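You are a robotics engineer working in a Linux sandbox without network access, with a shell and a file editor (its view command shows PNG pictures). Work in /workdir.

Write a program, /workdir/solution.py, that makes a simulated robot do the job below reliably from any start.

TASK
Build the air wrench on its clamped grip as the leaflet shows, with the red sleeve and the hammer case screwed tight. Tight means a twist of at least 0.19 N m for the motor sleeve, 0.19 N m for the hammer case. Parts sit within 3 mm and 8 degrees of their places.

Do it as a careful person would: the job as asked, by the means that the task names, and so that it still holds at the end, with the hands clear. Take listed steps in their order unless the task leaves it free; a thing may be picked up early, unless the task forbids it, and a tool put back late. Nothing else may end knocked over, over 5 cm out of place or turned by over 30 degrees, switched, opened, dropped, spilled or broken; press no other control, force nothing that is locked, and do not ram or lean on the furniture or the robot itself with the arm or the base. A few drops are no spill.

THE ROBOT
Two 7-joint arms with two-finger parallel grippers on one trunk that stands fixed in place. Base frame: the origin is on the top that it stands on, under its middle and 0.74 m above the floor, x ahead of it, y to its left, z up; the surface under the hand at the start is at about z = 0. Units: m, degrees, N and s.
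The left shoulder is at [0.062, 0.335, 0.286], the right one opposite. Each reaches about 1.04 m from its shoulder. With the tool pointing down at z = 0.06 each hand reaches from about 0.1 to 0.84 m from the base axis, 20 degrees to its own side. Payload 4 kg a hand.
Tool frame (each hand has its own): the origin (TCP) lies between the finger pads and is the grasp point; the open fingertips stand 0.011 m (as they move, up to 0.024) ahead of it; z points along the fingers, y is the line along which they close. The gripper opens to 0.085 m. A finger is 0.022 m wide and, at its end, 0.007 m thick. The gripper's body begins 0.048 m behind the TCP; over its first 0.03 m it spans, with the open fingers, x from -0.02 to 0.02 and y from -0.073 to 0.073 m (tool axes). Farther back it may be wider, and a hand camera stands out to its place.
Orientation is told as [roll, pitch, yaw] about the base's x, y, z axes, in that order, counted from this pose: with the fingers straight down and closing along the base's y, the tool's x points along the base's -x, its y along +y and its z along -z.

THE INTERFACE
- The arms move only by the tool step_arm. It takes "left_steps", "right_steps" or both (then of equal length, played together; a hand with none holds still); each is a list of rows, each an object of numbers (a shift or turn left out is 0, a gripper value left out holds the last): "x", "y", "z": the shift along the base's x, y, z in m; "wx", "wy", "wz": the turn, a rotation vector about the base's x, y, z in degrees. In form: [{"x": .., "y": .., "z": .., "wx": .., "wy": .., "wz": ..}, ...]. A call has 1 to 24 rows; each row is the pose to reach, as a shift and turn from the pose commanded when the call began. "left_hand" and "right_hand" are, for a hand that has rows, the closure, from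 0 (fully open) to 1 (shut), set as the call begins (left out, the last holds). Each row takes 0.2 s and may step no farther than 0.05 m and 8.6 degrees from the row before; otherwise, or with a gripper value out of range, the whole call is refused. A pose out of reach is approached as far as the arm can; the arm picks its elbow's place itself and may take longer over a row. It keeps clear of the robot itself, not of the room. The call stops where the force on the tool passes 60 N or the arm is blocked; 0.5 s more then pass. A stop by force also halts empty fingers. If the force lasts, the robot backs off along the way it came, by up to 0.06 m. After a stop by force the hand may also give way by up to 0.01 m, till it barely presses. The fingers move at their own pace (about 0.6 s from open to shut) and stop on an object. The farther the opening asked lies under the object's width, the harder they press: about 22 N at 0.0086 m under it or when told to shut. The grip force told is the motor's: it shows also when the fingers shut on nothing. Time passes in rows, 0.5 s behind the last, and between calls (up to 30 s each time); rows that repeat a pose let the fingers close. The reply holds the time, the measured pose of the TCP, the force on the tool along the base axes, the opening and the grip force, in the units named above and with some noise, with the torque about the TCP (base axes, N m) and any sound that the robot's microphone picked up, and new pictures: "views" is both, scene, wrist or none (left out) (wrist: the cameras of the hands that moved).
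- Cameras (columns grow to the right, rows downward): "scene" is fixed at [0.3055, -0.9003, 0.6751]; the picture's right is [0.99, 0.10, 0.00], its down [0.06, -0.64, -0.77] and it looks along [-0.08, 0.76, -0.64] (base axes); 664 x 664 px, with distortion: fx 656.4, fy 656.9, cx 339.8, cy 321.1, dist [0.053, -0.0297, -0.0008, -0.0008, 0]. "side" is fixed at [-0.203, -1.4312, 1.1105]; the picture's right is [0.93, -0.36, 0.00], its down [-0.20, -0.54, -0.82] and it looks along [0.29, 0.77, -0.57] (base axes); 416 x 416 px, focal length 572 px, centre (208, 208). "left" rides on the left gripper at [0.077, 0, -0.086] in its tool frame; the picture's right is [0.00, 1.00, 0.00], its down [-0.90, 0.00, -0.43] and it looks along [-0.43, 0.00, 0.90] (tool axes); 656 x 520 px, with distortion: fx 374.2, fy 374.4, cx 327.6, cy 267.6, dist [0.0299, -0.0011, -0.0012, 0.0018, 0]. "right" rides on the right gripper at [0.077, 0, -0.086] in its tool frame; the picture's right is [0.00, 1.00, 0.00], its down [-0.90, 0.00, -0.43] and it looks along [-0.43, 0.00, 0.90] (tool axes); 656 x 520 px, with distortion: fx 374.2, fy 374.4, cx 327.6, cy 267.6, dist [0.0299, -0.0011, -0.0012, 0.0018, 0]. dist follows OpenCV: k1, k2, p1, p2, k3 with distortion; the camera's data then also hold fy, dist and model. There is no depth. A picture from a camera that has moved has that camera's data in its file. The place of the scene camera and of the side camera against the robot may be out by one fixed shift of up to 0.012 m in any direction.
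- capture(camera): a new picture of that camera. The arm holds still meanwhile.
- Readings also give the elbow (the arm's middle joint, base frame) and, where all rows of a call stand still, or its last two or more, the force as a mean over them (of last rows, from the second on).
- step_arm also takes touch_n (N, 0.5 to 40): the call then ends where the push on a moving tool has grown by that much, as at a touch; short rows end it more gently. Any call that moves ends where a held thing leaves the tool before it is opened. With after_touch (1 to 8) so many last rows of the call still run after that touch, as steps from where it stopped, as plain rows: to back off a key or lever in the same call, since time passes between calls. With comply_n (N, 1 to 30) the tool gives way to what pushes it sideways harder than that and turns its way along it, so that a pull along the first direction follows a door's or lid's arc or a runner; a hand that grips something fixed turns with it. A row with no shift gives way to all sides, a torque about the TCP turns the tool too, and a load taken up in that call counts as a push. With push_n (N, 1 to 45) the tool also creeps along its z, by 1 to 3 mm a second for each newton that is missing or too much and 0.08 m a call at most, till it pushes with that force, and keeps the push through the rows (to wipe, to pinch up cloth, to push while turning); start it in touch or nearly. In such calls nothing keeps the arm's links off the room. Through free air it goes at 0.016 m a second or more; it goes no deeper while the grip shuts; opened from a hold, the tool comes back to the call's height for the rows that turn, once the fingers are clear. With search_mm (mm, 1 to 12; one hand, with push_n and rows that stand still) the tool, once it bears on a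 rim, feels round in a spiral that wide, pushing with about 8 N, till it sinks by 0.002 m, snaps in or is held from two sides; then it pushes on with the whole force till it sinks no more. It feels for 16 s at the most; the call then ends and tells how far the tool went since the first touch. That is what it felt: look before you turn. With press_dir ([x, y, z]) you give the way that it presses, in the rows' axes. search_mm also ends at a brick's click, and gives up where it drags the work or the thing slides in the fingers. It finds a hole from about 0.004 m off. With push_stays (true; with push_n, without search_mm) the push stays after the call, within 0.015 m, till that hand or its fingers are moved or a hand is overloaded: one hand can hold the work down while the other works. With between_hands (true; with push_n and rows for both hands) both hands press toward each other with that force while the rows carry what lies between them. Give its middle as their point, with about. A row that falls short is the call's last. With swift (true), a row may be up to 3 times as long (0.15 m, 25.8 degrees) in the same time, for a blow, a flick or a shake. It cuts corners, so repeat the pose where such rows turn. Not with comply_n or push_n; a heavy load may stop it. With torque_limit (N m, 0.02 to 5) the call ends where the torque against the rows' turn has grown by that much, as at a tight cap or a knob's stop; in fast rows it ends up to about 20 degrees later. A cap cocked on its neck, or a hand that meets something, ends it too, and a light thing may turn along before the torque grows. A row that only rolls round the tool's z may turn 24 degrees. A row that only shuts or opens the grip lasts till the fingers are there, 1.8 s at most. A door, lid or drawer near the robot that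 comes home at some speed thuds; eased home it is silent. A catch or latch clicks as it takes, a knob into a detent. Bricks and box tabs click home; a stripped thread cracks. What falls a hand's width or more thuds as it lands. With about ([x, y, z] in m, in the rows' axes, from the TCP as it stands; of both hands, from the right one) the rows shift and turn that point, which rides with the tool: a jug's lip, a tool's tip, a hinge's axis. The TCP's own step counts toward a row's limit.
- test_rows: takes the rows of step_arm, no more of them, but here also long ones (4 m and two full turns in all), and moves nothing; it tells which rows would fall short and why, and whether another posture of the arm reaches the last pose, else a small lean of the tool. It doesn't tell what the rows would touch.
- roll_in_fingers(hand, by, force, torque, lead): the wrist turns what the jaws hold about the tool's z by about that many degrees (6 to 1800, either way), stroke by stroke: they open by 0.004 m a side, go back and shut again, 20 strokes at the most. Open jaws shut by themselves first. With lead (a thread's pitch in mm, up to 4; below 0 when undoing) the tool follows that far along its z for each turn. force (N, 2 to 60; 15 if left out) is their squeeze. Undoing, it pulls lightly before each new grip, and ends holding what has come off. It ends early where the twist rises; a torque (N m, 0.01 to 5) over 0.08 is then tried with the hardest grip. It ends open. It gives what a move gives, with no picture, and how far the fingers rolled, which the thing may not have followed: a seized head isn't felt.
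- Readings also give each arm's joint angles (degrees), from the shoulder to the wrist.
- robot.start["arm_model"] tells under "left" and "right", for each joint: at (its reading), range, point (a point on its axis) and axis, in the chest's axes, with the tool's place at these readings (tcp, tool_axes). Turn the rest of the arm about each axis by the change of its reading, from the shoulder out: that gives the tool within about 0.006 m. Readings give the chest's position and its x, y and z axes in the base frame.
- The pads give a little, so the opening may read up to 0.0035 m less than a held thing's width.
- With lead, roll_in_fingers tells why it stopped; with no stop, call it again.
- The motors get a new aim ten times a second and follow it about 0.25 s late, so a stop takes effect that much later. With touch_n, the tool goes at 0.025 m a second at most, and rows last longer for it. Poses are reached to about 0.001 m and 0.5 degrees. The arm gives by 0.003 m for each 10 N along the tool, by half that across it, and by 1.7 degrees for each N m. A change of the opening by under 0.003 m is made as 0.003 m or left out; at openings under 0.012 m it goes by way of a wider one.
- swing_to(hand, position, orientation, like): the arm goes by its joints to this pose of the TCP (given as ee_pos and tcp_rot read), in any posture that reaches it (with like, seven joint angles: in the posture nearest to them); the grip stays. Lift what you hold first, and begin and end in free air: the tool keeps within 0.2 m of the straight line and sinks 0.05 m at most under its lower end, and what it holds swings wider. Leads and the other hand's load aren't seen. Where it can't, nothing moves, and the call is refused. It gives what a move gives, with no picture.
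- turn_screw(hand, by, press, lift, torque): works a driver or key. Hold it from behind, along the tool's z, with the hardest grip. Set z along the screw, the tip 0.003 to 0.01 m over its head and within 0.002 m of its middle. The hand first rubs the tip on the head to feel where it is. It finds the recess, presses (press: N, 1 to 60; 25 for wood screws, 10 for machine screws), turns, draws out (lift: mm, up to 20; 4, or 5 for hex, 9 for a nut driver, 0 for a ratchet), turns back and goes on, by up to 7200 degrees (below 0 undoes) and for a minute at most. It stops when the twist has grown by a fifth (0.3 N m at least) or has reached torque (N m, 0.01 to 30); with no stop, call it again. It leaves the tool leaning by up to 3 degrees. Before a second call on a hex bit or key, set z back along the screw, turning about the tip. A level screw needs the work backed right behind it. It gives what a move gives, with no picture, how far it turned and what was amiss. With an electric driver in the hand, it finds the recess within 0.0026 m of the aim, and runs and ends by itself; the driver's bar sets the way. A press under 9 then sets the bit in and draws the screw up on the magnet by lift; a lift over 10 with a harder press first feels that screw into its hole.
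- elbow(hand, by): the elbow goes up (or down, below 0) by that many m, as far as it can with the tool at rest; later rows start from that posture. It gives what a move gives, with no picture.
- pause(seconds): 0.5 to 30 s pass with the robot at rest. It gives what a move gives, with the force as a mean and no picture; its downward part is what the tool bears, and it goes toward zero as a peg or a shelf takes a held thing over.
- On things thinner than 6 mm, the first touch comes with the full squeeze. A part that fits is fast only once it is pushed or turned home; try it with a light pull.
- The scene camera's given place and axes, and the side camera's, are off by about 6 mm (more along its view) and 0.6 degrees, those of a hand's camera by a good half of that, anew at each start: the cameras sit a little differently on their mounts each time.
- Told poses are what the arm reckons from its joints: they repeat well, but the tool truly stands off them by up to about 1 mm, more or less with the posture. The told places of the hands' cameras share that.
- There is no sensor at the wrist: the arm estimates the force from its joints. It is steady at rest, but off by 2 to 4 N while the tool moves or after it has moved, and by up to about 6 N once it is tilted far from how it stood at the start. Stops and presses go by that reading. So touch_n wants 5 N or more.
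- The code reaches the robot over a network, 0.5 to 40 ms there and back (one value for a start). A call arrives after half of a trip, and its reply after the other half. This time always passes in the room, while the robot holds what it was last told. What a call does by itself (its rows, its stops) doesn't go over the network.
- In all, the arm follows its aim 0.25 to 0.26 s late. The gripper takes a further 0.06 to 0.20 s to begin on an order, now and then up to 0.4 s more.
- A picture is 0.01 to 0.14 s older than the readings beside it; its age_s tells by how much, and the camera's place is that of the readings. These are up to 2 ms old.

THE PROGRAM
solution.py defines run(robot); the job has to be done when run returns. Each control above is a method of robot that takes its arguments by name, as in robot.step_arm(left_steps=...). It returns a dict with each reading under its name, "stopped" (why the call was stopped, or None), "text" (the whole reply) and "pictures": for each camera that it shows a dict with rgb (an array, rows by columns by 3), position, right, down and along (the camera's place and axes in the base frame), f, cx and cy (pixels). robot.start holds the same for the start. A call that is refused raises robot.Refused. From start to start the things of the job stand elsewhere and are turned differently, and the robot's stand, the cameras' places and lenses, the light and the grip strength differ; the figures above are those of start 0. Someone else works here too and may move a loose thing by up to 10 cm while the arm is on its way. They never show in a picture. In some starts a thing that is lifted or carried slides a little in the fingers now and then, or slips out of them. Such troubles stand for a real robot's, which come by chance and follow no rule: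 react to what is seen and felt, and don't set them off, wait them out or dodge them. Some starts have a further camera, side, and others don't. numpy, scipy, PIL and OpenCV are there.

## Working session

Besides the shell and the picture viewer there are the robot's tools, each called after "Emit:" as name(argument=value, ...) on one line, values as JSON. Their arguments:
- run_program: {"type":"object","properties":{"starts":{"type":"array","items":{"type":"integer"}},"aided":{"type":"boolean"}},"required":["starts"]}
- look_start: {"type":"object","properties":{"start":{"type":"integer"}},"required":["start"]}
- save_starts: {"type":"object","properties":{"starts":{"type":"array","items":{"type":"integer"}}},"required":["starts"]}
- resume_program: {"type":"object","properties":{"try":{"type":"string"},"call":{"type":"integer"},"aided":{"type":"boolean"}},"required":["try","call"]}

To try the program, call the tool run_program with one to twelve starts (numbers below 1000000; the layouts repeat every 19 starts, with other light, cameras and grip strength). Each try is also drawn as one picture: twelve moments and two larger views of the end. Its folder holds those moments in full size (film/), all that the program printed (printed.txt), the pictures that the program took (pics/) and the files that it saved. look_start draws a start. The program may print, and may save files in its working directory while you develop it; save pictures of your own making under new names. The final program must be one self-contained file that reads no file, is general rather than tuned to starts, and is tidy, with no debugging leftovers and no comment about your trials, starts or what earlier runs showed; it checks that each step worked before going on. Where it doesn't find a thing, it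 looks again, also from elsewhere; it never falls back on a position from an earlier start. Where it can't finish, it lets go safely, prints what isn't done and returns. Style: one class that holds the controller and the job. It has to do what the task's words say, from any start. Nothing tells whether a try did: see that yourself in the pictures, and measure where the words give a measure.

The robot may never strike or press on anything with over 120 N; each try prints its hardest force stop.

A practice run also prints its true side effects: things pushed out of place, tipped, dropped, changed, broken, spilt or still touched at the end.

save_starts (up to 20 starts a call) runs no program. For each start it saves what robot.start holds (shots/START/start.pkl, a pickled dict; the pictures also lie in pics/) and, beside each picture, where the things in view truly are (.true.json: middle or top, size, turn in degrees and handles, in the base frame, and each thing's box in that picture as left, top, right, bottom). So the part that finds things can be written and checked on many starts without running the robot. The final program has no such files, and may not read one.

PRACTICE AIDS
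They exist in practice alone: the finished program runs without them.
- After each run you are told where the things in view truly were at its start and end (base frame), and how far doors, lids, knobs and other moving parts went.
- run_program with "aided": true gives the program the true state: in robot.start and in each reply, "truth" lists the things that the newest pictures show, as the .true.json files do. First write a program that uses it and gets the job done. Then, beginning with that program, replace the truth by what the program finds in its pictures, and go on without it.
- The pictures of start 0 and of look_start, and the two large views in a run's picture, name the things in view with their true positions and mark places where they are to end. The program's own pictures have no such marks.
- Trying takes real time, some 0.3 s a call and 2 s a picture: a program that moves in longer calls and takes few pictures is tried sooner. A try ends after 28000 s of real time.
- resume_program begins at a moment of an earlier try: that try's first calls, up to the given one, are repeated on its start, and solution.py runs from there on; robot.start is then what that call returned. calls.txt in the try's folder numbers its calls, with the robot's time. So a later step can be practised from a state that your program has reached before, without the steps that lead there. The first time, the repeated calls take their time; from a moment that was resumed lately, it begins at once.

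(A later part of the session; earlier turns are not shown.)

```bash
cd /workdir; cat src/00_base.py src/10_shapes.py src/12_kinds.py src/20_class.py
```

```text
"""Builds the air wrench on its clamped grip, part by part, as the leaflet shows.

The hand cameras are calibrated on the grip, every part is found and measured by
fitting its edges, and each step is looked at before the next one begins.
Shapes are written in millimetres; everything else is in m, degrees and N.
"""
import math
from types import SimpleNamespace as Record

import cv2
import numpy as np
from numpy.linalg import inv, norm
from scipy.spatial.transform import Rotation

MM = 0.001
X, Y, Z = np.eye(3)
DOWN = np.diag([-1.0, 1.0, -1.0])
HANDS = ("left", "right")


# ---------------------------------------------------------------- geometry

def unit(v):
    return v / (norm(v, axis=-1, keepdims=True) + 1e-12)


def turn(axis, degrees):
    return Rotation.from_rotvec(np.multiply.outer(np.radians(degrees), axis)).as_matrix()


def rotvec(R):
    return Rotation.from_matrix(R).as_rotvec(degrees=True)


def frame(p=(0, 0, 0), R=np.eye(3)):
    T = np.eye(4)
    T[:3, :3], T[:3, 3] = R, p
    return T


def spin(degrees):
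    return frame(R=turn(Z, degrees))


def shifted(T, by):
    return frame(T[:3, 3] + by, T[:3, :3])


def apply(T, points):
    return np.asarray(points, float) @ T[:3, :3].T + T[:3, 3]


def wrap(degrees, period=360):
    return (degrees + period / 2) % period - period / 2


def bearing_of(v):
    return math.degrees(math.atan2(v[1], v[0]))


def angle_between(a, b):
    return math.degrees(math.acos(np.clip(unit(a) @ unit(b), -1, 1)))


def corners(low, high):
    return np.array([[x, y, z] for x in (low[0], high[0]) for y in (low[1], high[1])
                     for z in (low[2], high[2])], float)


def ring(radius, z, x=0, y=0, oval=(1, 1)):
    """Edge samples (point, tangent) of a level circle or oval."""
    rx, ry = radius * np.array(oval)
    count = int(np.clip(rx * 2.6, 14, 60))
    a = (np.arange(count) + 0.5) * 2 * np.pi / count
    c, s = np.cos(a), np.sin(a)
    return np.c_[(x + rx * c) * MM, (y + ry * s) * MM, 0 * a + z * MM, -s, c, 0 * a]


def line(a, b, count=None):
    """Edge samples (point, tangent) of a straight edge."""
    a, b = np.array(a, float), np.array(b, float)
    count = count or int(np.clip(norm(b - a) / 2, 3, 24))
    along = (np.arange(count) + 0.5) / count
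    return np.c_[(a + np.outer(along, b - a)) * MM, np.tile(unit(b - a), (count, 1))]


def tube(outer, bottom, top, inner=0, x=0, y=0):
    return outer, bottom, top, inner, x, y


def flanks(body, eye):
    """The two straight outlines of a tube as seen from a point."""
    radius, bottom, top, _, x, y = body
    to_eye = eye[:2] / MM - [x, y]
    half = math.acos(min(1.0, radius / (norm(to_eye) + 1e-9)))
    feet = [(x + radius * math.cos(a), y + radius * math.sin(a))
            for a in math.atan2(to_eye[1], to_eye[0]) + np.array([-half, half])]
    return np.vstack([line((*foot, bottom), (*foot, top)) for foot in feet])


def hidden(tubes, points, eye):
    """Which points lie behind one of the tubes."""
    if not len(tubes):
        return np.zeros(len(points), bool)
    outer, bottom, top, inner, x, y = np.array(tubes, float).T * MM
    skin = 0.3 * MM
    ray = eye - points
    rise = np.where(abs(ray[:, 2:]) < 1e-9, 1e-9, ray[:, 2:])
    a, b = (bottom + skin - points[:, 2:]) / rise, (top - skin - points[:, 2:]) / rise
    enter, leave = np.maximum(np.minimum(a, b), 0), np.minimum(np.maximum(a, b), 1)
    px, py = points[:, :1] - x, points[:, 1:2] - y

    def radius(t):
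        return np.hypot(px + t * ray[:, :1], py + t * ray[:, 1:2])

    flat = (ray[:, :2] ** 2).sum(1, keepdims=True) + 1e-12
    nearest = np.clip(-(px * ray[:, :1] + py * ray[:, 1:2]) / flat, enter, leave)
    in_wall = (inner == 0) | (np.maximum(radius(enter), radius(leave)) > inner + skin)
    return ((enter < leave) & (radius(nearest) < outer - skin) & in_wall).any(1)


def sample(image, uv, mode=cv2.INTER_LINEAR):
    uv = np.asarray(uv, np.float32)
    return cv2.remap(image, uv[..., 0], uv[..., 1], mode)


def robust_step(J, residual, weight, state, scale):
    """One reweighted least-squares step; the parameters have unit priors about -state."""
    step = np.zeros(J.shape[1])
    for _ in range(5):
        w = weight / (1 + ((residual - J @ step) / scale) ** 2)
        step = np.linalg.solve(J.T @ (J * w[:, None]) + np.eye(len(step)),
                               J.T @ (w * residual) - state)
    return step


def twisted(T, twist):
    """The pose moved by a shift and a turn about its own origin, both in base axes."""
    return frame(T[:3, 3] + twist[:3],
                 Rotation.from_rotvec(twist[3:6], degrees=True).as_matrix() @ T[:3, :3])


# ------------------------------------------------------------------ shapes

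def shape(tubes, edges, sides=None, **facts):
    """A body for the cameras: tubes that hide, fixed edges, and tubes with straight outlines."""
    return Record(tubes=tubes, edges=np.vstack(edges), sides=tubes if sides is None else sides,
                  **facts)


def fingertip(width):
    """How far the fingertips stand ahead of the TCP at this opening."""
    return 0.0109 + 0.94 * (math.sqrt(0.05715 ** 2 - (width / 2 - 0.0049) ** 2) - 0.043)


def finger_hulls(width):
    """Convex pieces of the gripper that its own camera sees, in the tool frame."""
    tip, gap = fingertip(width), width / 2
    hulls = [corners((-0.02, -0.042, -0.08), (0.02, 0.042, -0.048))]
    for side in ([1, 1, 1], [1, -1, 1]):
        link = np.vstack([corners((-0.015, gap + 0.005, tip - 0.052), (0.015, gap + 0.032, tip - 0.042)),
                          corners((-0.02, 0.005, -0.09), (0.02, 0.072, -0.07))])
        hulls += [corners((-0.011, gap, tip - 0.038), (0.011, gap + 0.0075, tip)) * side,
                  corners((-0.011, gap, tip - 0.045), (0.011, gap + 0.0135, tip - 0.007)) * side,
                  link * side]
    return hulls


def grip_shape():
    """The clamped grip: x along the handle, z from the bench."""
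    tubes = [tube(29.9, 0, 32), tube(25.3, 0, 36), tube(25.3, 36, 40.5, 15.4)]
    tubes += [tube(2, 40, 100, 0, 0, y) for y in (-24, 24)]
    tubes += [tube(17, 0, 33, 0, x) for x in range(42, 150, 12)]
    tubes += [tube(10, 0, 38, 0, 96, y) for y in (-23, -8, 8, 23)]
    edges = [ring(29.9, 32.1), ring(25.33, 40.5), ring(15.38, 40.5), line((-40, -35, 6), (-40, 35, 6))]
    for side in (-1, 1):
        edges += [ring(5.2, 8, -32, 37 * side), ring(5.2, 8, 136, 37 * side), ring(6.1, 39.6, 96, 23 * side),
                  line((-35, 45.8 * side, 6), (125, 45.8 * side, 6))]
    return shape(tubes, edges, [tube(1.94, 42, 93, 0, 0, y) for y in (-24, 24)])


def pad_shape(side):
    """The light side face of an open finger pad, with spots that are light and dark, in the tool frame."""
    edges = [line((11, y * side, -24), (11, y * side, 7)) for y in (44.35, 49.45)]
    edges += [line((11, 44.8 * side, z), (11, 49 * side, z), 12) for z in (-25.86, 8.4)]

    def spots(ys, top, end):
        sides = [line((11, y * side, -24), (11, y * side, top)) for y in ys]
        return np.vstack(sides + [line((11, 45 * side, end), (11, 49 * side, end), 8)])[:, :3]

    return shape([], edges, light=spots((45, 48.8), 6, -25.2), dark=spots((43.7, 50.2), -2, -26.6))


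GRIP, PADS = grip_shape(), (pad_shape(-1), pad_shape(1))


def notches(z):
    edges = []
    for side in (-1, 1):
        edges += [line((22.3 * side, y, z), (25.3 * side, y, z), 5) for y in (-2.35, 2.35)]
        edges.append(line((21.6 * side, -1.8, z), (21.6 * side, 1.8, z), 5))
    return edges


def slots(z):
    pair = np.vstack([line((9, y, z), (18, y, z), 6) for y in (-2.2, 2.2)])
    return [np.c_[pair[:, :3] @ R.T, pair[:, 3:] @ R.T] for R in turn(Z, np.arange(0, 360, 60))]


def block(x, y, bottom, top):
    """The twelve edges of a box, given by its least and greatest x and y."""
    edges = [line((a, b, bottom), (a, b, top)) for a in x for b in y]
    for z in (bottom, top):
        edges += [line((x[0], b, z), (x[1], b, z), 6) for b in y]
        edges += [line((a, y[0], z), (a, y[1], z), 4) for a in x]
    return edges


def rest(way, material, level, outer, inner=0, height=0.0, middle=0.0, dip=0.0):
    """A way to lie on the bench, and the coloured patch (at a level, in mm) that gives it away.

    height lifts the point of the part's axis that lies at middle; dip tips a lying part's top down.
    """
    R = turn(Y, {"up": 0, "side": 90 + dip, "down": 180}[way]) @ turn(Z, 90 * (way == "side"))
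    return Record(way=way, material=material, level=level, outer=outer, inner=inner,
                  T=frame([0, 0, height * MM], R) @ frame([0, 0, -middle * MM]))


def kind(name, tubes, edges, rests, sides=None, period=0, count=1, usual=1):
    """A sort of part. Its frame has z along its axis, from the end that goes in first."""
    return shape(tubes, edges, sides, name=name, rests=rests, period=period, count=count, usual=usual,
                 height=max(t[2] for t in tubes) * MM,
                 radius=max(t[0] + math.hypot(t[4], t[5]) for t in tubes) * MM)


def plate(name, material, pocket_up):
    flat, hollow = (0, 12) if pocket_up else (12, 0)
    floor = 6 if pocket_up else 6.01
    tubes = [tube(25.9, *sorted((flat, floor)), 6.5), tube(25.9, *sorted((floor, hollow)), 14.4)]
    edges = [ring(25.8, 11.9), ring(25.8, 0.1), ring(7.25, flat), ring(15.3, hollow), ring(6.4, floor)]
    return kind(name, tubes, edges + notches(12) + notches(0),
                [rest("up", material, 12, 25, 16), rest("down", material, 12, 25, 16, 12),
                 rest("side", material, 45, 6, 0, 26, 6)], period=180)


BEARING = kind(
    "bearing", [tube(13.9, 0, 10, 6.2)],
    [ring(r, z) for z in (0, 10) for r in (11.78, 8.16)]
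    + [ring(r, z) for z in (0.5, 9.5) for r in (13.75, 6.5)],
    [rest("up", "red", 10, 12, 8), rest("side", "grey", 24, 5, 0, 14, 5)], count=2)
BRONZE, ALLOY = plate("bronze plate", "brass", False), plate("alloy plate", "grey", True)
ROTOR = kind(
    "rotor", [tube(5.9, 0.5, 12.5), tube(18.9, 12.5, 52.3), tube(5.9, 52.3, 82)],
    [ring(18.9, 12.8), ring(18.9, 52.3), ring(4.7, 82.3), ring(5, 0)] + slots(52.3) + slots(12.5),
    [rest("up", "grey", 52, 18), rest("side", "grey", 25, 15, 0, 19, 32)], period=60)
CYLINDER = kind(
    "cylinder", [tube(25.9, 0, 40, 20.5)],
    [ring(25.85, z) for z in (0.1, 39.9)] + [ring(1, z, oval=(20.3, 22)) for z in (0, 40)]
    + notches(40) + notches(0),
    [rest("up", "grey", 40, 26, 21), rest("side", "grey", 32, 18, 0, 26, 20)], period=180)
VANE = kind(
    "vane", [tube(1.6, 0, 40, 0, x) for x in (-4, -2, 0, 2, 4)], block((-5.5, 5.5), (-1.5, 1.5), 0, 40),
    [rest("up", "brown", 40, 3, 0, 3), rest("side", "brown", 3, 5, 0, 1.5, 20)], [], period=180, count=6)
SLEEVE = kind(
    "sleeve", [tube(30, 0, 82, 27)], [ring(r, z) for z in (0, 82) for r in (29.95, 27.4)],
    [rest("side", "red", 32, 28, 0, 30, 41), rest("up", "red", 82, 30, 26)], usual=2)
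CAGE = kind(
    "cage", [tube(21.95, 0, 22, 6), tube(21.95, 22, 43.6, 9.45)],
    [ring(21.9, 43.5), ring(21.9, 0.3), ring(9.45, 43.6), ring(5.9, 22), ring(6.5, 0)]
    + [ring(4.42, 43.6, x) for x in (-15.55, 15.55)],
    [rest("up", "grey", 44, 21, 10), rest("down", "grey", 44, 21, 8, 44),
     rest("side", "grey", 28, 18, 0, 22, 22)], period=180)
PIN = kind(
    "pin", [tube(3.9, 0.5, 28.6)], [ring(3.25, 29.3), ring(3.9, 0.6)],
    [rest("up", "grey", 29, 3.2), rest("side", "grey", 6, 3.2, 0, 4, 14.5)], count=2)
BUSH = kind(
    "bush", [tube(8.8, 0, 12, 4.5)], [ring(r, z) for z in (0.2, 11.8) for r in (8.72, 4.6)],
    [rest("up", "brass", 12, 8.5, 4.5), rest("side", "brass", 12, 6, 0, 9, 6)])
SPRING = kind(
    "spring", [tube(8.3, 0.5, 18, 6.5)], [ring(r, z) for z in (0.5, 18) for r in (8.3, 6.5)],
    [rest("up", "grey", 17, 8, 5.5), rest("side", "grey", 10, 7, 0, 8.3, 9)])
ANVIL = kind(
    "anvil", [tube(3.8, 0, 27), tube(14, 27, 37), tube(10, 37, 65), tube(6.4, 65, 81.5),
              tube(5, 27, 37, 0, 15), tube(5, 27, 37, 0, -15)],
    [ring(3.8, 1), ring(14, 27), ring(14, 37), ring(10, 65)] + block((-6.35, 6.35), (-6.35, 6.35), 66, 81.5)
    + block((13, 20), (-4.8, 4.8), 27, 37) + block((-20, -13), (-4.8, 4.8), 27, 37),
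    [rest("side", "grey", 16, 9, 0, 12.5, 45, 6.5)], [tube(3.8, 1, 27), tube(10, 37, 65)], period=180)
CASE = kind(
    "case", [tube(26.2, 0, 8, 23), tube(29.8, 8, 16, 23), tube(27.7, 16, 40, 23), tube(27.2, 40, 59, 23),
             tube(23, 59, 65, 11), tube(15.45, 65, 82, 11)],
    [ring(25.5, 0), ring(23, 0), ring(29.7, 8), ring(22, 65), ring(15.4, 81.5)],
    [rest("side", "grey", 32, 25, 0, 28.5, 35, 4), rest("up", "grey", 62, 26)], usual=2)
KINDS = (SLEEVE, BRONZE, CASE, ROTOR, CYLINDER, CAGE, ALLOY, ANVIL, BEARING, BUSH, VANE, SPRING, PIN)

# Materials by their colour against the bench: log(red / green), log(blue / green).
MATERIALS = {"bench": (0.0, 0.0), "grey": (0.19, 0.14), "blue": (0.02, 0.3), "brass": (0.42, -0.52),
             "wood": (0.42, -0.25), "brown": (0.66, -0.22), "red": (0.7, 0.02), "wall": (0.42, 0.15)}

# The map of the bench.
CELL = 2 * MM
MAP_ORIGIN = np.array([-0.128, -0.8])
MAP_SHAPE = (480, 800)


class Builder:
    bench = -0.0006
```

```bash
cd /workdir; cat src/30_vision.py src/32_find.py
```

```text
    # -------------------------------------------------------------- pictures

    def make_view(self, picture, hand, tool, width, balls=()):
        """A picture with its lens, the hand's pose, and a mask of what the robot doesn't cover."""
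        view = Record(hand=hand, tool=tool, width=width, edges=None, labels=None,
                      soft=cv2.GaussianBlur(np.ascontiguousarray(picture["rgb"]), (0, 0), 0.6),
                      focal=np.array([picture["f"], picture.get("fy", picture["f"])]),
                      centre=np.array([picture["cx"], picture["cy"]]),
                      dist=np.array(picture.get("dist", np.zeros(5))))
        view.free = np.ones(view.soft.shape[:2], np.uint8)
        for hull in finger_hulls(width):
            self.blank(view, view.free, apply(tool, hull))
        view.free = cv2.erode(view.free, np.ones((7, 7), np.uint8), borderValue=0)
        view.clear = view.free.copy()
        around = unit(np.array([[x, y, z] for x in (-1, 0, 1) for y in (-1, 0, 1) for z in (-1, 0, 1)]))
        camera = self.camera(view)
        for ball in balls:
            if (ball[:3] - camera[:3, 3]) @ camera[:3, 2] > 2 * ball[3]:
                self.blank(view, view.clear, ball[:3] + 1.1 * ball[3] * around)
        return view

    def blank(self, view, mask, points):
        outline = self.project(view, points).clip(-3000, 3000).astype(np.int32)
        cv2.fillConvexPoly(mask, cv2.convexHull(outline), 0)

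    @staticmethod
    def told_camera(picture):
        u, _, vt = np.linalg.svd(np.c_[picture["right"], picture["down"], picture["along"]])
        return frame(picture["position"], u @ vt)

    def camera(self, view):
        return view.tool @ self.mount[view.hand]

    def project(self, view, points):
        seen = apply(inv(self.camera(view)), points)
        depth = np.maximum(seen[..., 2], 1e-3)
        x, y = seen[..., 0] / depth, seen[..., 1] / depth
        k1, k2, p1, p2, k3 = view.dist
        r = np.minimum(x * x + y * y, 3)
        gain = 1 + r * (k1 + r * (k2 + r * k3))
        return np.stack([x * gain + 2 * p1 * x * y + p2 * (r + 2 * x * x),
                         y * gain + p1 * (r + 2 * y * y) + 2 * p2 * x * y], -1) * view.focal + view.centre

    def outline(self, view, body, T, screens=(), on_hand=False):
        """The edges of a body that a view shows: points, pixels and normals in the picture."""
        eye = self.camera(view)[:3, 3]
        local_eye = apply(inv(T), eye)
        samples = np.vstack([body.edges] + [flanks(side, local_eye) for side in body.sides])
        samples = samples[~hidden(body.tubes, samples[:, :3], local_eye)]
        points = apply(T, samples[:, :3])
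        uv = self.project(view, points)
        tangent = self.project(view, points + 1e-4 * samples[:, 3:] @ T[:3, :3].T) - uv
        keep = norm(tangent, axis=1) > 0.25 * np.median(norm(tangent, axis=1)) if len(uv) else []
        if len(uv) and not on_hand:
            keep &= sample(view.clear, uv[None], cv2.INTER_NEAREST)[0] > 0
        for other, place in screens:
            keep &= ~hidden(other.tubes, apply(inv(place), points), apply(inv(place), eye))
        return points[keep], uv[keep], unit(tangent[keep])[:, ::-1] * [1, -1]

    @staticmethod
    def find_edges(view, uv, normal, reach):
        """Offset (pixels) along each normal to the nearest clear edge, and how clear it is."""
        steps = np.arange(-reach - 1, reach + 1.01, 0.5)
        across = uv[:, None] + steps[None, :, None] * normal[:, None]
        aside = (normal[:, ::-1] * [1, -1])[:, None]
        profile = sum(sample(view.soft, across + k * aside).astype(np.float32) for k in (-1, 0, 1)) / 3
        slope = norm(profile[:, 2:] - profile[:, :-2], axis=2)
        contrast = slope / (profile[:, 1:-1].mean(2) + 25)
        steps = steps[1:-1]
        peak = (slope[:, 1:-1] >= slope[:, 2:]) & (slope[:, 1:-1] > slope[:, :-2])
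        merit = peak * np.sqrt(contrast[:, 1:-1]) * np.exp(-(steps[1:-1] / reach) ** 2)
        row, best = np.arange(len(uv)), merit.argmax(1) + 1
        a, b, c = (slope[row, best + k] for k in (-1, 0, 1))
        found = merit.max(1) > 0
        offset = steps[best] + 0.25 * (a - c) / np.minimum(a - 2 * b + c, -1e-6)
        return offset * found, np.clip(contrast[row, best] / 0.1 - 0.15, 0, 1) * found

    @staticmethod
    def edge_maps(view):
        """Edge strength in eight directions, less the local clutter."""
        if view.edges is None:
            dx, dy = (cv2.Sobel(view.soft, cv2.CV_32F, *order, scale=0.125) for order in ((1, 0), (0, 1)))
            level = view.soft.mean(2, dtype=np.float32) + 25
            maps = []
            for a in np.arange(8) * np.pi / 8:
                c, s = math.cos(a), math.sin(a)
                net = (norm(dx * c + dy * s, axis=2) - 0.8 * norm(dy * c - dx * s, axis=2)) / level
                strength = cv2.GaussianBlur(np.sqrt(np.clip(net / 0.16 - 0.08, 0, 1)), (0, 0), 0.7)
                maps.append(((strength - 0.7 * cv2.blur(strength, (13, 13))) * 127).astype(np.int8))
            view.edges = np.array(maps)
        return view.edges

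    def edge_votes(self, view, uv, normal):
        """Summed edge strength for an outline at many trial places (uv: trials x points x 2)."""
        maps = self.edge_maps(view)
        way = np.round(np.arctan2(normal[:, 1], normal[:, 0]) / np.pi * 8).astype(int) % 8
        column = np.round(uv[..., 0]).astype(int).clip(0, maps.shape[2] - 1)
        row = np.round(uv[..., 1]).astype(int).clip(0, maps.shape[1] - 1)
        return maps[way, row, column].sum(-1) / 127

    def best_shift(self, view, body, T, span):
        """The shift in the picture (pixels) that lays a body's outline or light face best."""
        steps = np.arange(-span, span + 1)
        shifts = np.stack(np.meshgrid(steps, steps), -1).reshape(-1, 1, 2)
        if hasattr(body, "light"):
            level = np.log(view.soft.mean(2, dtype=np.float32) + 5)
            light, dark = (sample(level, self.project(view, apply(T, spots)) + shifts)
                           for spots in (body.light, body.dark))
            votes = light.mean(1) - dark.mean(1) - light.std(1)
        else:
            _, uv, normal = self.outline(view, body, T)
            votes = self.edge_votes(view, uv + shifts, normal)
        return shifts[votes.argmax(), 0]

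    def edge_rows(self, view, body, T, reach, screens=(), span=0, on_hand=False):
        """Linearised edge offsets by a twist of the body (base axes) and of the camera's mount."""
        points, uv, normal = self.outline(view, body, T, screens, on_hand)
        if len(uv) < 4:
            return np.zeros((0, 6)), np.zeros((0, 6)), np.zeros(0), np.zeros(0)
        shift = self.best_shift(view, body, T, span) if span else np.zeros(2)
        offset, weight = self.find_edges(view, uv + shift, normal, reach)
        camera = self.camera(view)
        seen = apply(inv(camera), points)
        gain = normal * view.focal / seen[:, 2:]
        gain = np.c_[gain, -(gain * seen[:, :2]).sum(1) / seen[:, 2]]
        world = gain @ camera[:3, :3].T
        by_body = np.c_[world, np.cross(points - T[:3, 3], world) * np.pi / 180]
        by_mount = -np.c_[gain, np.cross(seen, gain) * np.pi / 180]
        return by_body, by_mount, offset + normal @ shift, weight

    def fit_mount(self, hand, views, grip):
        """Fits the camera's mount to its own finger pads and to the grip seen at several rolls."""
        spread = np.r_[0.01, 0.01, 0.003, 0.2, 0.2, 5, [0.004] * 3, [0.5] * 3, [0.0001] * 3 * len(views)]
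        state = np.zeros(len(spread))
        rounds = [(reach, span, 0.0) for reach, span in ((3, 50), (2, 10), (2, 4), (2, 0), (2, 0))]
        rounds += [(reach, span, 0.2) for reach, span in ((3, 22), (3, 5), (3, 0), (2, 0), (2, 0),
                                                          (1.5, 0), (1.5, 0), (1.5, 0))]
        for reach, span, trust in rounds:
            blocks = []
            for k, view in enumerate(views):
                for pad in PADS:
                    _, by_mount, offset, weight = self.edge_rows(
                        view, pad, view.tool, reach, span=0 if trust else span, on_hand=True)
                    J = np.zeros((len(offset), len(state)))
                    J[:, 6:12] = by_mount
                    blocks.append((J, offset, weight))
                if trust:
                    own = slice(12 + 3 * k, 15 + 3 * k)
                    by_body, by_mount, offset, weight = self.edge_rows(
                        view, GRIP, shifted(grip, (state * spread)[own]), reach, span=span)
                    J = np.zeros((len(offset), len(state)))
                    J[:, :6], J[:, 6:12], J[:, own] = by_body, by_mount, by_body[:, :3]
                    blocks.append((J, offset, weight * trust))
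            J, offset, weight = (np.concatenate(column) for column in zip(*blocks))
            step = robust_step(J * spread, offset, weight, state, 0.3 * reach + 0.5 * span)
            state += step
            grip = twisted(grip, (step * spread)[:6])
            self.mount[hand] = self.mount[hand] @ twisted(np.eye(4), (step * spread)[6:12])
        return grip, np.median(abs(offset[weight > 0.05]))

    def fit(self, body, T, views, spread, reaches=(3, 2, 2, 1.5, 1.5), axes=np.eye(3), screens=()):
        """Moves a body till its edges lie on those of the pictures; spread bounds the six freedoms."""
        basis = np.kron(np.eye(2), axes) * spread
        state = np.zeros(6)
        for reach in reaches:
            rows = [self.edge_rows(view, body, T, reach, screens) for view in views]
            J, _, offset, weight = (np.concatenate(column) for column in zip(*rows))
            step = robust_step(J @ basis, offset, weight, state, 0.3 * reach)
            state += step
            T = twisted(T, basis @ step)
        match = weight * np.exp(-(offset - J @ basis @ step) ** 2)
        return T, match.sum() / (len(match) + 3)

    def align(self, body, T, views, span, step, turns=(0,), screens=(), axes=(X, Y)):
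        """Tries the body on a grid of shifts and turns about its z; the best place and its score."""
        steps = np.arange(-round(span / step), round(span / step) + 1) * step
        shifts = np.stack(np.meshgrid(steps, steps), -1).reshape(-1, 2) @ np.array(axes)
        best = (-1.0, T)
        for degrees in turns:
            trial = twisted(T, np.r_[0, 0, 0, np.cross(*axes) * degrees])
            votes, count = np.zeros(len(shifts)), 10
            for view in views:
                points, uv, normal = self.outline(view, body, trial, screens)
                if len(uv):
                    middle = points.mean(0)
                    moved = self.project(view, middle + shifts) - self.project(view, middle)
                    votes += self.edge_votes(view, uv + moved[:, None], normal)
                    count += len(uv)
            if votes.max() / count > best[0]:
                best = votes.max() / count, shifted(trial, shifts[votes.argmax()])
        return best[1], best[0]

    # ------------------------------------------------------- finding things

    @staticmethod
    def labels(view):
        """The material of each pixel, judged against the bench's own colour in this picture."""
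        if view.labels is None:
            level = np.log(view.soft.astype(np.float32) + 4)
            colour = level[..., ::2] - level[..., 1:2]
            some = colour[::4, ::4][view.clear[::4, ::4] > 0]
            green = -some.sum(1)
            bench = np.median(some[green >= np.percentile(green, 75)], 0)
            for _ in range(5):
                distance = norm(some - bench, axis=1)
                bench = np.median(some[distance <= max(0.08, distance.min())], 0)
            red, blue = (colour - bench).transpose(2, 0, 1)
            view.labels = np.argmin([(red - a) ** 2 + (blue - b) ** 2 for a, b in MATERIALS.values()],
                                    0).astype(np.uint8)
        return view.labels

    def material(self, view, name):
        return (self.labels(view) == list(MATERIALS).index(name)).astype(np.uint8)

    def from_above(self, view, images, z):
        """Pictures laid onto the map of the bench, as if all they show were at this height."""
        rows, columns = ((np.arange(n // 8) * 8 + 3.5) * CELL for n in MAP_SHAPE)
        grid = np.stack(np.broadcast_arrays(rows[:, None] + MAP_ORIGIN[0], columns + MAP_ORIGIN[1], z), -1)
        uv = cv2.resize(self.project(view, grid).clip(-2000, 2000).astype(np.float32), MAP_SHAPE[::-1])
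        return [sample(image.astype(np.float32), uv) for image in images]

    def coverage(self, views, name, z):
        """On the map: the share of the views that show this material there, and how many views."""
        shown, seen = sum(np.array(self.from_above(view, [self.material(view, name) & view.clear, view.clear], z))
                          for view in views)
        return shown / (seen + 0.1), seen

    def patches(self, views, way, allowed, count):
        """Places where a part's coloured patch stands out, the likeliest first."""
        share, _ = self.coverage(views, way.material, way.level * MM)
        reach = math.ceil((way.outer + 7) * MM / CELL)
        radius = np.hypot(*np.mgrid[-reach:reach + 1, -reach:reach + 1]) * CELL / MM
        inside = (radius <= way.outer) & (radius >= way.inner)
        outside = (radius > way.outer + 2) & (radius < way.outer + 7) | (radius < way.inner - 3)
        stencil = inside / inside.sum() - (0.35 if way.way == "side" else 0.8) * outside / outside.sum()
        merit = cv2.filter2D(share.astype(np.float32), -1, stencil) * allowed
        found = []
        while len(found) < count and merit.max() > 0.15:
            cell = np.unravel_index(merit.argmax(), merit.shape)
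            found.append((MAP_ORIGIN + np.array(cell) * CELL, float(merit[cell])))
            cv2.circle(merit, (int(cell[1]), int(cell[0])), reach, 0, -1)
        return found

    def views_of(self, views, point):
        return [view for view in views
                if sample(view.clear, self.project(view, point)[None, None], cv2.INTER_NEAREST)[0, 0]]

    @staticmethod
    def screens_for(sort, way, T):
        """A vane that stands in its rack shows only its upper half."""
        if sort is VANE and way.way == "up":
            return [(Record(tubes=[tube(100, -10, 20)]), frame([*T[:2, 3], 0]))]
        return []

    def settle(self, sort, way, T, views, span, turns):
        """Fits a part that rests on the bench; its pose and how well its edges are met."""
        screens = self.screens_for(sort, way, T)
        spot = T @ inv(way.T)
        body = Record(**{**vars(sort), "origin": way.T})
        best = (-1.0, T)
        for degrees in turns:
            trial, score = self.align(body, spot @ spin(degrees) @ way.T, views, span,
                                      max(span / 8, 0.5 * MM), screens=screens)
            best = max(best, (score, trial), key=lambda pair: pair[0])
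        lying = way.way == "side"
        spread = [0.003, 0.003, 0, 0, 0, 5 if lying or sort.period else 0]
        T, _ = self.fit(sort, best[1], views, spread, screens=screens)
        return T, self.align(sort, T, views, 0, 1, screens=screens)[1]

    def candidates(self, sort, ways, views, allowed, count):
        found = []
        for way in ways:
            for xy, merit in self.patches(views, way, allowed, count):
                seeing = self.views_of(views, [*xy, way.level * MM])
                seeing = sorted(seeing, key=lambda view: norm(self.camera(view)[:3, 3] - [*xy, 0]))[:3]
                if not seeing:
                    continue
                T = frame([*xy, self.bench]) @ way.T
                if way.way == "side":
                    T, score = self.settle(sort, way, T, seeing, max(0.006, sort.height / 6), range(0, 360, 15))
                    T, score = self.settle(sort, way, T, seeing, 0.004, range(-8, 9, 4))
                else:
                    T, score = self.settle(sort, way, T, seeing, 0.005,
                                           np.linspace(0, sort.period, 12 if sort.period else 1, endpoint=False))
                found.append(Record(sort=sort, way=way, T=T, score=score, merit=merit))
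        return found
```

```bash
cd /workdir; cat dev/build.py dev/core0.py dev/kin.py dev/survey0.py dev/dettest.py dev/dimfit.py dev/show.py
```

```text
import glob,os,sys
def text(): return ''.join(open(f).read() for f in sorted(glob.glob('/workdir/src/*.py')))
if __name__=='__main__':
    open('/workdir/dev/sol.py','w').write(text())
import numpy as np, math, pickle, time
from scipy.spatial.transform import Rotation as Rot
from kin import *
def frame(p,R=np.eye(3)):
    T=np.eye(4); T[:3,:3]=R; T[:3,3]=p; return T
def rv(R): return Rot.from_matrix(R).as_rotvec(degrees=True)
class Core:
    def __init__(s,robot):
        s.robot=robot; s.state=robot.start; s.K={h:Kin(robot.start,h) for h in('left','right')}
        s.aim={h:s.pose(h) for h in s.K}; s.views=[]
    def pose(s,h):
        return frame(s.state[h+'_ee_pos'],Rot.from_euler('xyz',s.state[h+'_tcp_rot'],degrees=True).as_matrix()@DOWN)
    def q(s,h): return np.array(s.state[h+'_joint angles'])
    def follow(s,h,Ts,**kw):
        for i in range(0,len(Ts),18):
            A=s.aim[h]
            rows=[dict(zip(('x','y','z','wx','wy','wz'),map(float,np.r_[T[:3,3]-A[:3,3],rv(T[:3,:3]@A[:3,:3].T)]))) for T in Ts[i:i+18]]
            s.state=s.robot.step_arm(**{h+'_steps':rows},**kw); s.aim[h]=Ts[i:i+18][-1]
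            if s.state['stopped'] or np.linalg.norm(s.pose(h)[:3,3]-s.aim[h][:3,3])>0.004:
                print('STOP',s.state['stopped'],s.state['text'][-300:]); s.aim[h]=s.pose(h); return False
        return True
    def line(s,A,B,step=0.048,rstep=8.4):
        d=B[:3,3]-A[:3,3]; w=rv(B[:3,:3]@A[:3,:3].T)
        n=max(1,math.ceil(np.linalg.norm(d)/step),math.ceil(np.linalg.norm(w)/rstep))
        return [frame(A[:3,3]+d*k/n,Rot.from_rotvec(w*k/n,degrees=True).as_matrix()@A[:3,:3]) for k in range(1,n+1)]
    def move(s,h,T,hold=0,**kw): return s.follow(h,s.line(s.aim[h],T)+[T]*hold,**kw)
    def roll(s,h,deg):
        n=math.ceil(abs(deg)/160)
        for _ in range(n):
            m=math.ceil(abs(deg/n)/12); A=s.aim[h]
            s.follow(h,[A@frame([0,0,0],turn(Z,deg/n*k/m)) for k in range(1,m+1)])
    def travel(s,h,T):
        k=s.K[h]; q1=k.ik(T[:3,3],T[:3,:3],0)[0][0]; q0=s.q(h); t=s.state['time']
        if abs(q0[2])>40:
            A=s.aim[h]; q=k.ik(A[:3,3],A[:3,:3],0)[0][0]
            if abs(q[6]-q0[6])<90: s.state=s.robot.swing_to(hand=h,position=A[:3,3].tolist(),orientation=Rot.from_matrix(A[:3,:3]@DOWN).as_euler('xyz',degrees=True).tolist(),like=q.tolist()); q0=s.q(h)
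        if abs(q1[6]-q0[6])>60:
            s.roll(h,(q1[6]-q0[6])*k.sign[6]); qq=s.q(h); print('  roll',q0.round(),qq.round()); q0=qq
        u=np.linspace(0,1,200)[:,None]; P,_,R=k.fk(q0+u*(q1-q0))
        d=np.maximum(np.linalg.norm(np.diff(P[:,7],axis=0),axis=1)/0.044,np.linalg.norm(rv(R[1:]@R[:-1].transpose(0,2,1)),axis=1)/7.6).cumsum()
        n=math.ceil(d[-1]); idx=np.searchsorted(d,d[-1]*np.arange(1,n)/n)
        Ts=[]; A=s.aim[h]
        for B in [frame(P[i,7],R[i]) for i in idx]+[T]: Ts+=s.line(A,B,0.0495,8.55); A=B
        s.follow(h,Ts+[T]); print(h,q1.round(),(s.q(h)-q1).round(),round(s.state['time']-t,1))
        if np.linalg.norm(k.fk(q1[None])[0][0,3]-s.state[h+'_elbow'])>0.05:
            s.state=s.robot.swing_to(hand=h,position=T[:3,3].tolist(),orientation=Rot.from_matrix(T[:3,:3]@DOWN).as_euler('xyz',degrees=True).tolist(),like=q1.tolist()); print('  fix',round(s.state['time']-t,1))
    def look(s,h,tag):
        r=s.robot.capture(camera=h); p=dict(r['pictures'][h]); s.state={**s.state,**r}
        p.update(hand=h,tag=tag,tool=s.pose(h),width=s.state[h+'_gripper_width'],q=s.q(h)); s.views.append(p)
import numpy as np, math
from scipy.spatial.transform import Rotation as Rot
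DOWN=np.diag([-1.,1,-1]); X,Y,Z=np.eye(3)
def turn(axis,deg):
    return Rot.from_rotvec(np.multiply.outer(np.radians(deg),axis)).as_matrix()
def unit(v): return v/np.linalg.norm(v,axis=-1,keepdims=True)
class Kin:
    def __init__(s,start,hand):
        m=start['arm_model'][hand]
        s.at=np.array(m['at']); s.range=np.array(m['range']); s.axis=unit(np.array(m['axis']))
        c=np.array(start['chest position'])
        s.point=np.vstack([m['point'],m['tcp']])+c; s.tool=np.array(m['tool_axes']).T
        P,A,R=s.fk(np.zeros((1,7))); s.P0=P[0]; s.sign=np.round(A[0].sum(1)); s.R0=R[0]
        s.sh=np.r_[s.P0[0,:2],s.P0[1,2]]; s.L=np.diff(s.P0[[1,3,5,7],2])
    def fk(s,q):
        R=np.tile(np.eye(3),(len(q),1,1)); P=[np.tile(s.point[0],(len(q),1))]; A=[]
        for j in range(7):
            A.append(R@s.axis[j]); R=R@turn(s.axis[j],q[:,j]-s.at[j]); P.append(P[-1]+R@(s.point[j+1]-s.point[j]))
        return np.stack(P,1),np.stack(A,1),R@s.tool
    def ik(s,p,R,sw):
        sw=np.radians(np.atleast_1d(sw)); a,b,c=s.L
        w=p-c*R[:,2]-s.sh; d=np.linalg.norm(w); u=w/d
        d=np.clip(d,a-b+.01,a+b-.002)
        al=(a*a-b*b+d*d)/(2*d); up=unit(Z-u*u[2]); side=np.cross(up,u)
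        e=al*u+math.sqrt(a*a-al*al)*(np.outer(np.cos(sw),up)+np.outer(np.sin(sw),side))
        ua=e/a; fa=unit(d*u-e); n=unit(np.cross(ua,fa))
        def zyz(M,flip):
            t=np.degrees(np.c_[np.arctan2(M[:,1,2],M[:,0,2]),np.arccos(np.clip(M[:,2,2],-1,1)),np.arctan2(M[:,2,1],-M[:,2,0])])
            f=flip(t); t[f]=t[f]*[1,-1,1]+[180,0,180]; return t
        wrap=lambda t:(t+180)%360-180
        q=np.zeros((len(sw),7))
        q[:,:3]=zyz(np.stack([np.cross(n,ua),n,ua],2),lambda t:abs(t[:,2])>110)
        q[:,3]=np.degrees(np.arccos((ua*fa).sum(1)))
        q[:,4:]=zyz(np.stack([np.cross(n,fa),n,fa],1)@R@s.R0.T,lambda t:abs(t[:,0])>120)
        q=wrap(q*s.sign)
        for _ in range(3):
            P,A,T=s.fk(q)
            J=np.concatenate([np.cross(A,P[:,7:]-P[:,:7]),A*0.3],2).transpose(0,2,1)
            err=np.c_[p-P[:,7],0.3*Rot.from_matrix(R@T.transpose(0,2,1)).as_rotvec()]
            q+=np.degrees(J.transpose(0,2,1)@np.linalg.solve(J@J.transpose(0,2,1)+1e-4*np.eye(6),err[...,None]))[...,0]
        return wrap(q),np.linalg.norm(err,axis=1)
import sys, os, time, io, contextlib
sys.path.insert(0,'/workdir/dev')
from core0 import *
def run(robot):
    with open('log.txt','w') as f, contextlib.redirect_stdout(f): go(robot)
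def go(robot):
    c=Core(robot); t0=time.time()
    v=sorted([t['centre'] for t in robot.start['truth'] if t['name']=='vane'],key=lambda c:c[1])[0]
    F=np.array([v[0]-0.118,v[1]-0.163,0])
    def station(h,x,y):
        sg=1 if h=='left' else -1
        R=turn(Y,-17 if x>0.4 else 0)@turn(Z,180)@DOWN
        c.travel(h,frame(np.array([x,y,0.40])-R@[0.077,0,-0.086],R)); c.look(h,'survey')
    def calib(h):
        sg=1 if h=='left' else -1
        d=F[:2]-c.K[h].sh[:2]; az=math.degrees(math.atan2(d[1],d[0]))
        c.travel(h,frame(F+[0,0,0.25],turn(Z,az+180-sg*110)@DOWN)); c.look(h,'cal')
        c.move(h,frame(F+[0,0,0.13],c.aim[h][:3,:3]),1); c.look(h,'cal')
        for k in range(2):
            c.roll(h,-sg*110); c.move(h,c.aim[h]); c.look(h,'cal')
        R=c.aim[h][:3,:3]; c.move(h,frame(F+[0,0,0.13]-0.06*R[:,0],R),1,**{h+'_hand':0.7}); c.look(h,'cal')
        R=R@turn(Y,-30); c.move(h,frame(F+[0,0,0.07]-0.08*R[:,2],R),1,**{h+'_hand':0.0}); c.look(h,'cal')
        c.move(h,frame(c.aim[h][:3,3]+[0,0,0.14],R))
    station('left',0.49,0.26) if robot.start['right_ee_pos'][1]<-0.1 else None
    station('right',0.49,-0.42)
    station('left',0.49,0.26) if robot.start['right_ee_pos'][1]>=-0.1 else None
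    for x,y in((0.49,0.03),(0.33,0.03)): station('left',x,y)
    calib('left'); station('left',0.33,0.26)
    for x,y in((0.49,-0.2),(0.33,-0.2)): station('right',x,y)
    calib('right'); station('right',0.33,-0.42)
    pickle.dump(dict(views=c.views,truth=robot.start['truth'],F=F),open('views.pkl','wb'))
    print(time.time()-t0)
from dimfit import *
import time
NM={'sealed bearing':'bearing','bronze end plate':'bronze plate','alloy end plate':'alloy plate','vane rotor':'rotor','motor cylinder':'cylinder','hammer cage':'cage','cam bush':'bush','hammer pin':'pin','cam spring':'spring','drive anvil':'anvil','motor sleeve':'sleeve','vane':'vane'}
if __name__=='__main__':
  for st in map(int,sys.argv[1:]):
    V,truth=start_views(st,('survey',)); b=mk(); t0=time.time(); print('--',st)
    for k in KINDS:
        C=b.candidates(k,k.rests[:k.usual],V,1,k.count+4); C.sort(key=lambda c:-c.score-c.merit*.3); o=''
        for c in C[:k.count+2]:
            p=apply(c.T,[0,0,k.height/2]); d=min([norm(p[:2]-t['centre'][:2]) for t in truth if NM[t['name']]==k.name]+[9])
            o+=' [%.2f %.2f %s]'%(c.score,c.merit,'ok%.1f'%(d*1e3) if d<.01 else '%.2f,%.2f%s'%(*p[:2],c.way.way[0]))
        print(k.name,o)
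    print(time.time()-t0)
from sol import *
import pickle,sys
from show import grid
np.set_printoptions(precision=2,suppress=True,linewidth=170)
a_=math.radians(25.5); N0=frame([.077,0,-.086],np.c_[[0,1,0],[-math.cos(a_),0,-math.sin(a_)],[-math.sin(a_),0,math.cos(a_)]])
BALLS=np.array([[.06,y,z,.047] for y in(-.33,.33) for z in np.arange(.02,.34,.03)]+[[0,0,z,.045] for z in(.02,.05,.08)]+[[0,0,z,.025] for z in np.arange(.1,.4,.02)])
def mk():
    b=Builder.__new__(Builder); b.mount={h:N0.copy() for h in HANDS}; return b
def vs(b,d,tag,h=None): return [b.make_view(p,p['hand'],p['tool'],p['width'],BALLS) for p in d['views'] if p['tag']==tag and h in(None,p['hand'])]
def nud(x): return frame(x[:3],Rotation.from_rotvec(x[3:],degrees=True).as_matrix())
def twist(T,x): return frame(T[:3,3]+x[:3],Rotation.from_rotvec(x[3:],degrees=True).as_matrix()@T[:3,:3])
def draw(b,v,body,T,s=3,reach=2,pad=12,**kw):
    P,uv,n=b.outline(v,body,T,**kw); off,w=b.find_edges(v,uv,n,reach)
    box=np.r_[uv.min(0)-pad,uv.max(0)+pad].astype(int).clip(0,[655,519,655,519])
    im=cv2.resize(v.soft[box[1]:box[3],box[0]:box[2]],None,fx=s,fy=s,interpolation=cv2.INTER_CUBIC)
    for p,k,o in zip((uv-box[:2]+.5)*s-.5,w,off): cv2.circle(im,(int(p[0]*8),int(p[1]*8)),7,(0,255,255) if k>0.4 and abs(o)<0.8 else (255,0,255),-1,cv2.LINE_AA,3)
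    return im
def dimstep(b,fn,D,items,reach,keys=None,**kw):
    "items: (view,T). returns normal-equation rows for dims by finite differences"
    keys=keys or list(D); Js,rs,ws=[],[],[]
    for v,T in items:
        eye=apply(inv(T),b.camera(v)[:3,3])
        def S(D):
            body=fn(Record(**D)); return np.vstack([body.edges]+[flanks(s,eye) for s in body.sides]),body
        s0,body=S(D); P=apply(T,s0[:,:3]); uv=b.project(v,P); n=unit(b.project(v,P+1e-4*s0[:,3:]@T[:3,:3].T)-uv)[:,::-1]*[1,-1]
        ok=~hidden(body.tubes,s0[:,:3],eye)
        if not kw.get('on_hand'): ok&=sample(v.free,uv[None],cv2.INTER_NEAREST)[0]>0
        if ok.sum()<3: continue
        off,w=b.find_edges(v,uv[ok],n[ok],reach); J=[]
        for k in keys:
            for e in(1e-4,-1e-4):
                s1=S({**D,k:D[k]+e})[0]
                if len(s1)==len(s0): break
            J.append(((b.project(v,apply(T,s1[:,:3]))-uv)*n).sum(1)[ok]/e)
        Js.append(np.array(J).T); rs.append(off); ws.append(w)
    return np.vstack(Js),np.concatenate(rs),np.concatenate(ws)
import json
def jview(b,f,width=0.085):
    d=json.load(open(f+'.json')); d['rgb']=cv2.imread(f+'.png')[:,:,::-1].copy(); h=f.split('_')[-1]
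    u,_,vt=np.linalg.svd(np.c_[d['right'],d['down'],d['along']]); C=frame(d['position'],u@vt)
    a=math.radians(25.5); N=frame([.077,0,-.086],np.c_[[0,1,0],[-math.cos(a),0,-math.sin(a)],[-math.sin(a),0,math.cos(a)]])
    return b.make_view(d,h,C@inv(N),width)
def crop(b,v,p,r=0.035,n=300):
    "virtual pinhole looking at p, z up"
    e=b.camera(v)[:3,3]; a=unit(np.array(p)-e); rt=unit(np.cross(a,Z)) if abs(a[2])<.98 else -Y; rt=unit(rt-a*(a@rt)); dn=np.cross(a,rt); s=np.linspace(-r,r,n)
    return sample(v.soft,b.project(v,np.array(p)+s[None,:,None]*rt+s[:,None,None]*dn),cv2.INTER_CUBIC)
import glob
MT=None
def baked(v,m):
    v.tool0=v.tool; v.tool=v.tool@m@inv(N0); return v
def old003():
    b=mk(); b.mount=pickle.load(open('mounts.pkl','rb'))[0][0]; V={}
    for f in glob.glob('../runs/003_start0/pics/*.png'):
        if '/000' in f: continue
        v=jview(b,f[:-4]); v.tool=shifted(v.tool,-np.array([.92,-.64,0] if v.hand=='left' else [-.19,1.41,-.3])*MM); V[int(f.split('/')[-1][:3])]=baked(v,b.mount[v.hand])
    return V
def start_views(st,tags=('cal',)):
    d=pickle.load(open(f'../runs/009_start{st}/views.pkl','rb')); b=mk(); b.mount=pickle.load(open('mounts.pkl','rb'))[st][0]
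    return [baked(v,b.mount[v.hand]) for t in tags for v in vs(b,d,t)],d['truth']
def near(b,V,p,dmax=0.26,m=40):
    o=[]
    for v in V:
        u=b.project(v,np.array(p))
        if m<u[0]<656-m and m<u[1]<320 and norm(b.camera(v)[:3,3]-p)<dmax: o.append(v)
    return o
def dims(b,fn,D,items,keys,spread,reaches=(3,3,2,2,2,1.5,1.5,1.5)):
    "items: [T,views]"
    spread=np.array(spread,float); D.update({k:D[k]+0.0013*(i+1) for i,k in enumerate(keys)})
    for reach in reaches:
        H=np.eye(len(keys))*.3; g=np.zeros(len(keys)); ms=[]
        for it in items:
            body=fn(Record(**D)); it[0],_=b.fit(body,it[0],it[1],spread,(reach,)); T=it[0]; JJ=[];BB=[];rr=[];ww=[]
            for v in it[1]:
                eye=apply(inv(T),b.camera(v)[:3,3]); s0=np.vstack([body.edges]+[flanks(s,eye) for s in body.sides]); P=apply(T,s0[:,:3]); uv=b.project(v,P); n=unit(b.project(v,P+1e-4*s0[:,3:]@T[:3,:3].T)-uv)[:,::-1]*[1,-1]
                ok=~hidden(body.tubes,s0[:,:3],eye)&(sample(v.free,uv[None],cv2.INTER_NEAREST)[0]>0)
                if ok.sum()<3: continue
                J,r,w=dimstep(b,fn,D,[(v,T)],reach,keys)
                B=np.array([((b.project(v,apply(twisted(T,e*spread*.01),s0[:,:3]))-uv)*n).sum(1)[ok]*100 for e in np.eye(6)]).T
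                JJ.append(J);BB.append(B);rr.append(r);ww.append(w)
            if not JJ: continue
            J,B,r,w=map(np.concatenate,(JJ,BB,rr,ww)); ms.append(np.median(abs(r[w>.2]))) if (w>.2).any() else 0
            w=w/(1+(r/(0.3*reach))**2); Bi=inv(B.T@(B*w[:,None])+np.eye(6)); JB=J.T@(B*w[:,None])
            H+=J.T@(J*w[:,None])-JB@Bi@JB.T; g+=J.T@(w*r)-JB@Bi@B.T@(w*r)
        for k,x in zip(keys,np.linalg.solve(H,g)): D[k]=float(D[k]+np.clip(1.4*x,-1,1))
    print({k:round(x,2) for k,x in D.items()},'res %.2f'%np.median(ms),len(items),sum(len(i[1]) for i in items))
def dcrop(b,v,body,T,n=300,**kw):
    im=draw(b,v,body,T,1,**kw); return draw(b,v,body,T,n/max(im.shape),**kw)
def rectv(b,v,o,u,w,hw,hh,res=0.2,grid=10):
    a,c=np.meshgrid(np.arange(-hw,hw,res),np.arange(hh,-hh,-res)); im=sample(v.soft,b.project(v,np.array(o)+(a[...,None]*u+c[...,None]*w)*MM),cv2.INTER_CUBIC).copy()
    for k in range(-int(hw/grid),int(hw/grid)+1): x=int(round((k*grid+hw)/res)); im[::5,min(x,im.shape[1]-1)]=(0,255,255) if k else (255,255,0)
    for k in range(-int(hh/grid),int(hh/grid)+1): y=int(round((hh-k*grid)/res)); im[min(y,im.shape[0]-1),::5]=(0,255,255) if k else (255,255,0)
    return im
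import pickle,sys,numpy as np,cv2
def grid(ims,f='/workdir/my/a.png',n=4,s=1,g=0.75):
    ims=[cv2.resize(i,None,fx=s,fy=s,interpolation=cv2.INTER_AREA if s<1 else cv2.INTER_CUBIC) for i in ims]
    ims=[np.dstack([i]*3) if i.ndim==2 else i for i in ims]
    h=max(i.shape[0] for i in ims)+2;w=max(i.shape[1] for i in ims)+2; n=min(n,len(ims))
    W=np.zeros((h*((len(ims)+n-1)//n),w*n,3),np.uint8)
    for k,i in enumerate(ims): W[k//n*h:k//n*h+i.shape[0],k%n*w:k%n*w+i.shape[1]]=i
    cv2.imwrite(f,(255*(W[:,:,::-1]/255.)**g).astype(np.uint8))
if __name__=='__main__':
    d=pickle.load(open(f'../runs/009_start{sys.argv[1]}/views.pkl','rb'))
    grid([v['rgb'] for v in d['views'] if v['tag']==sys.argv[2]],s=0.7)
```

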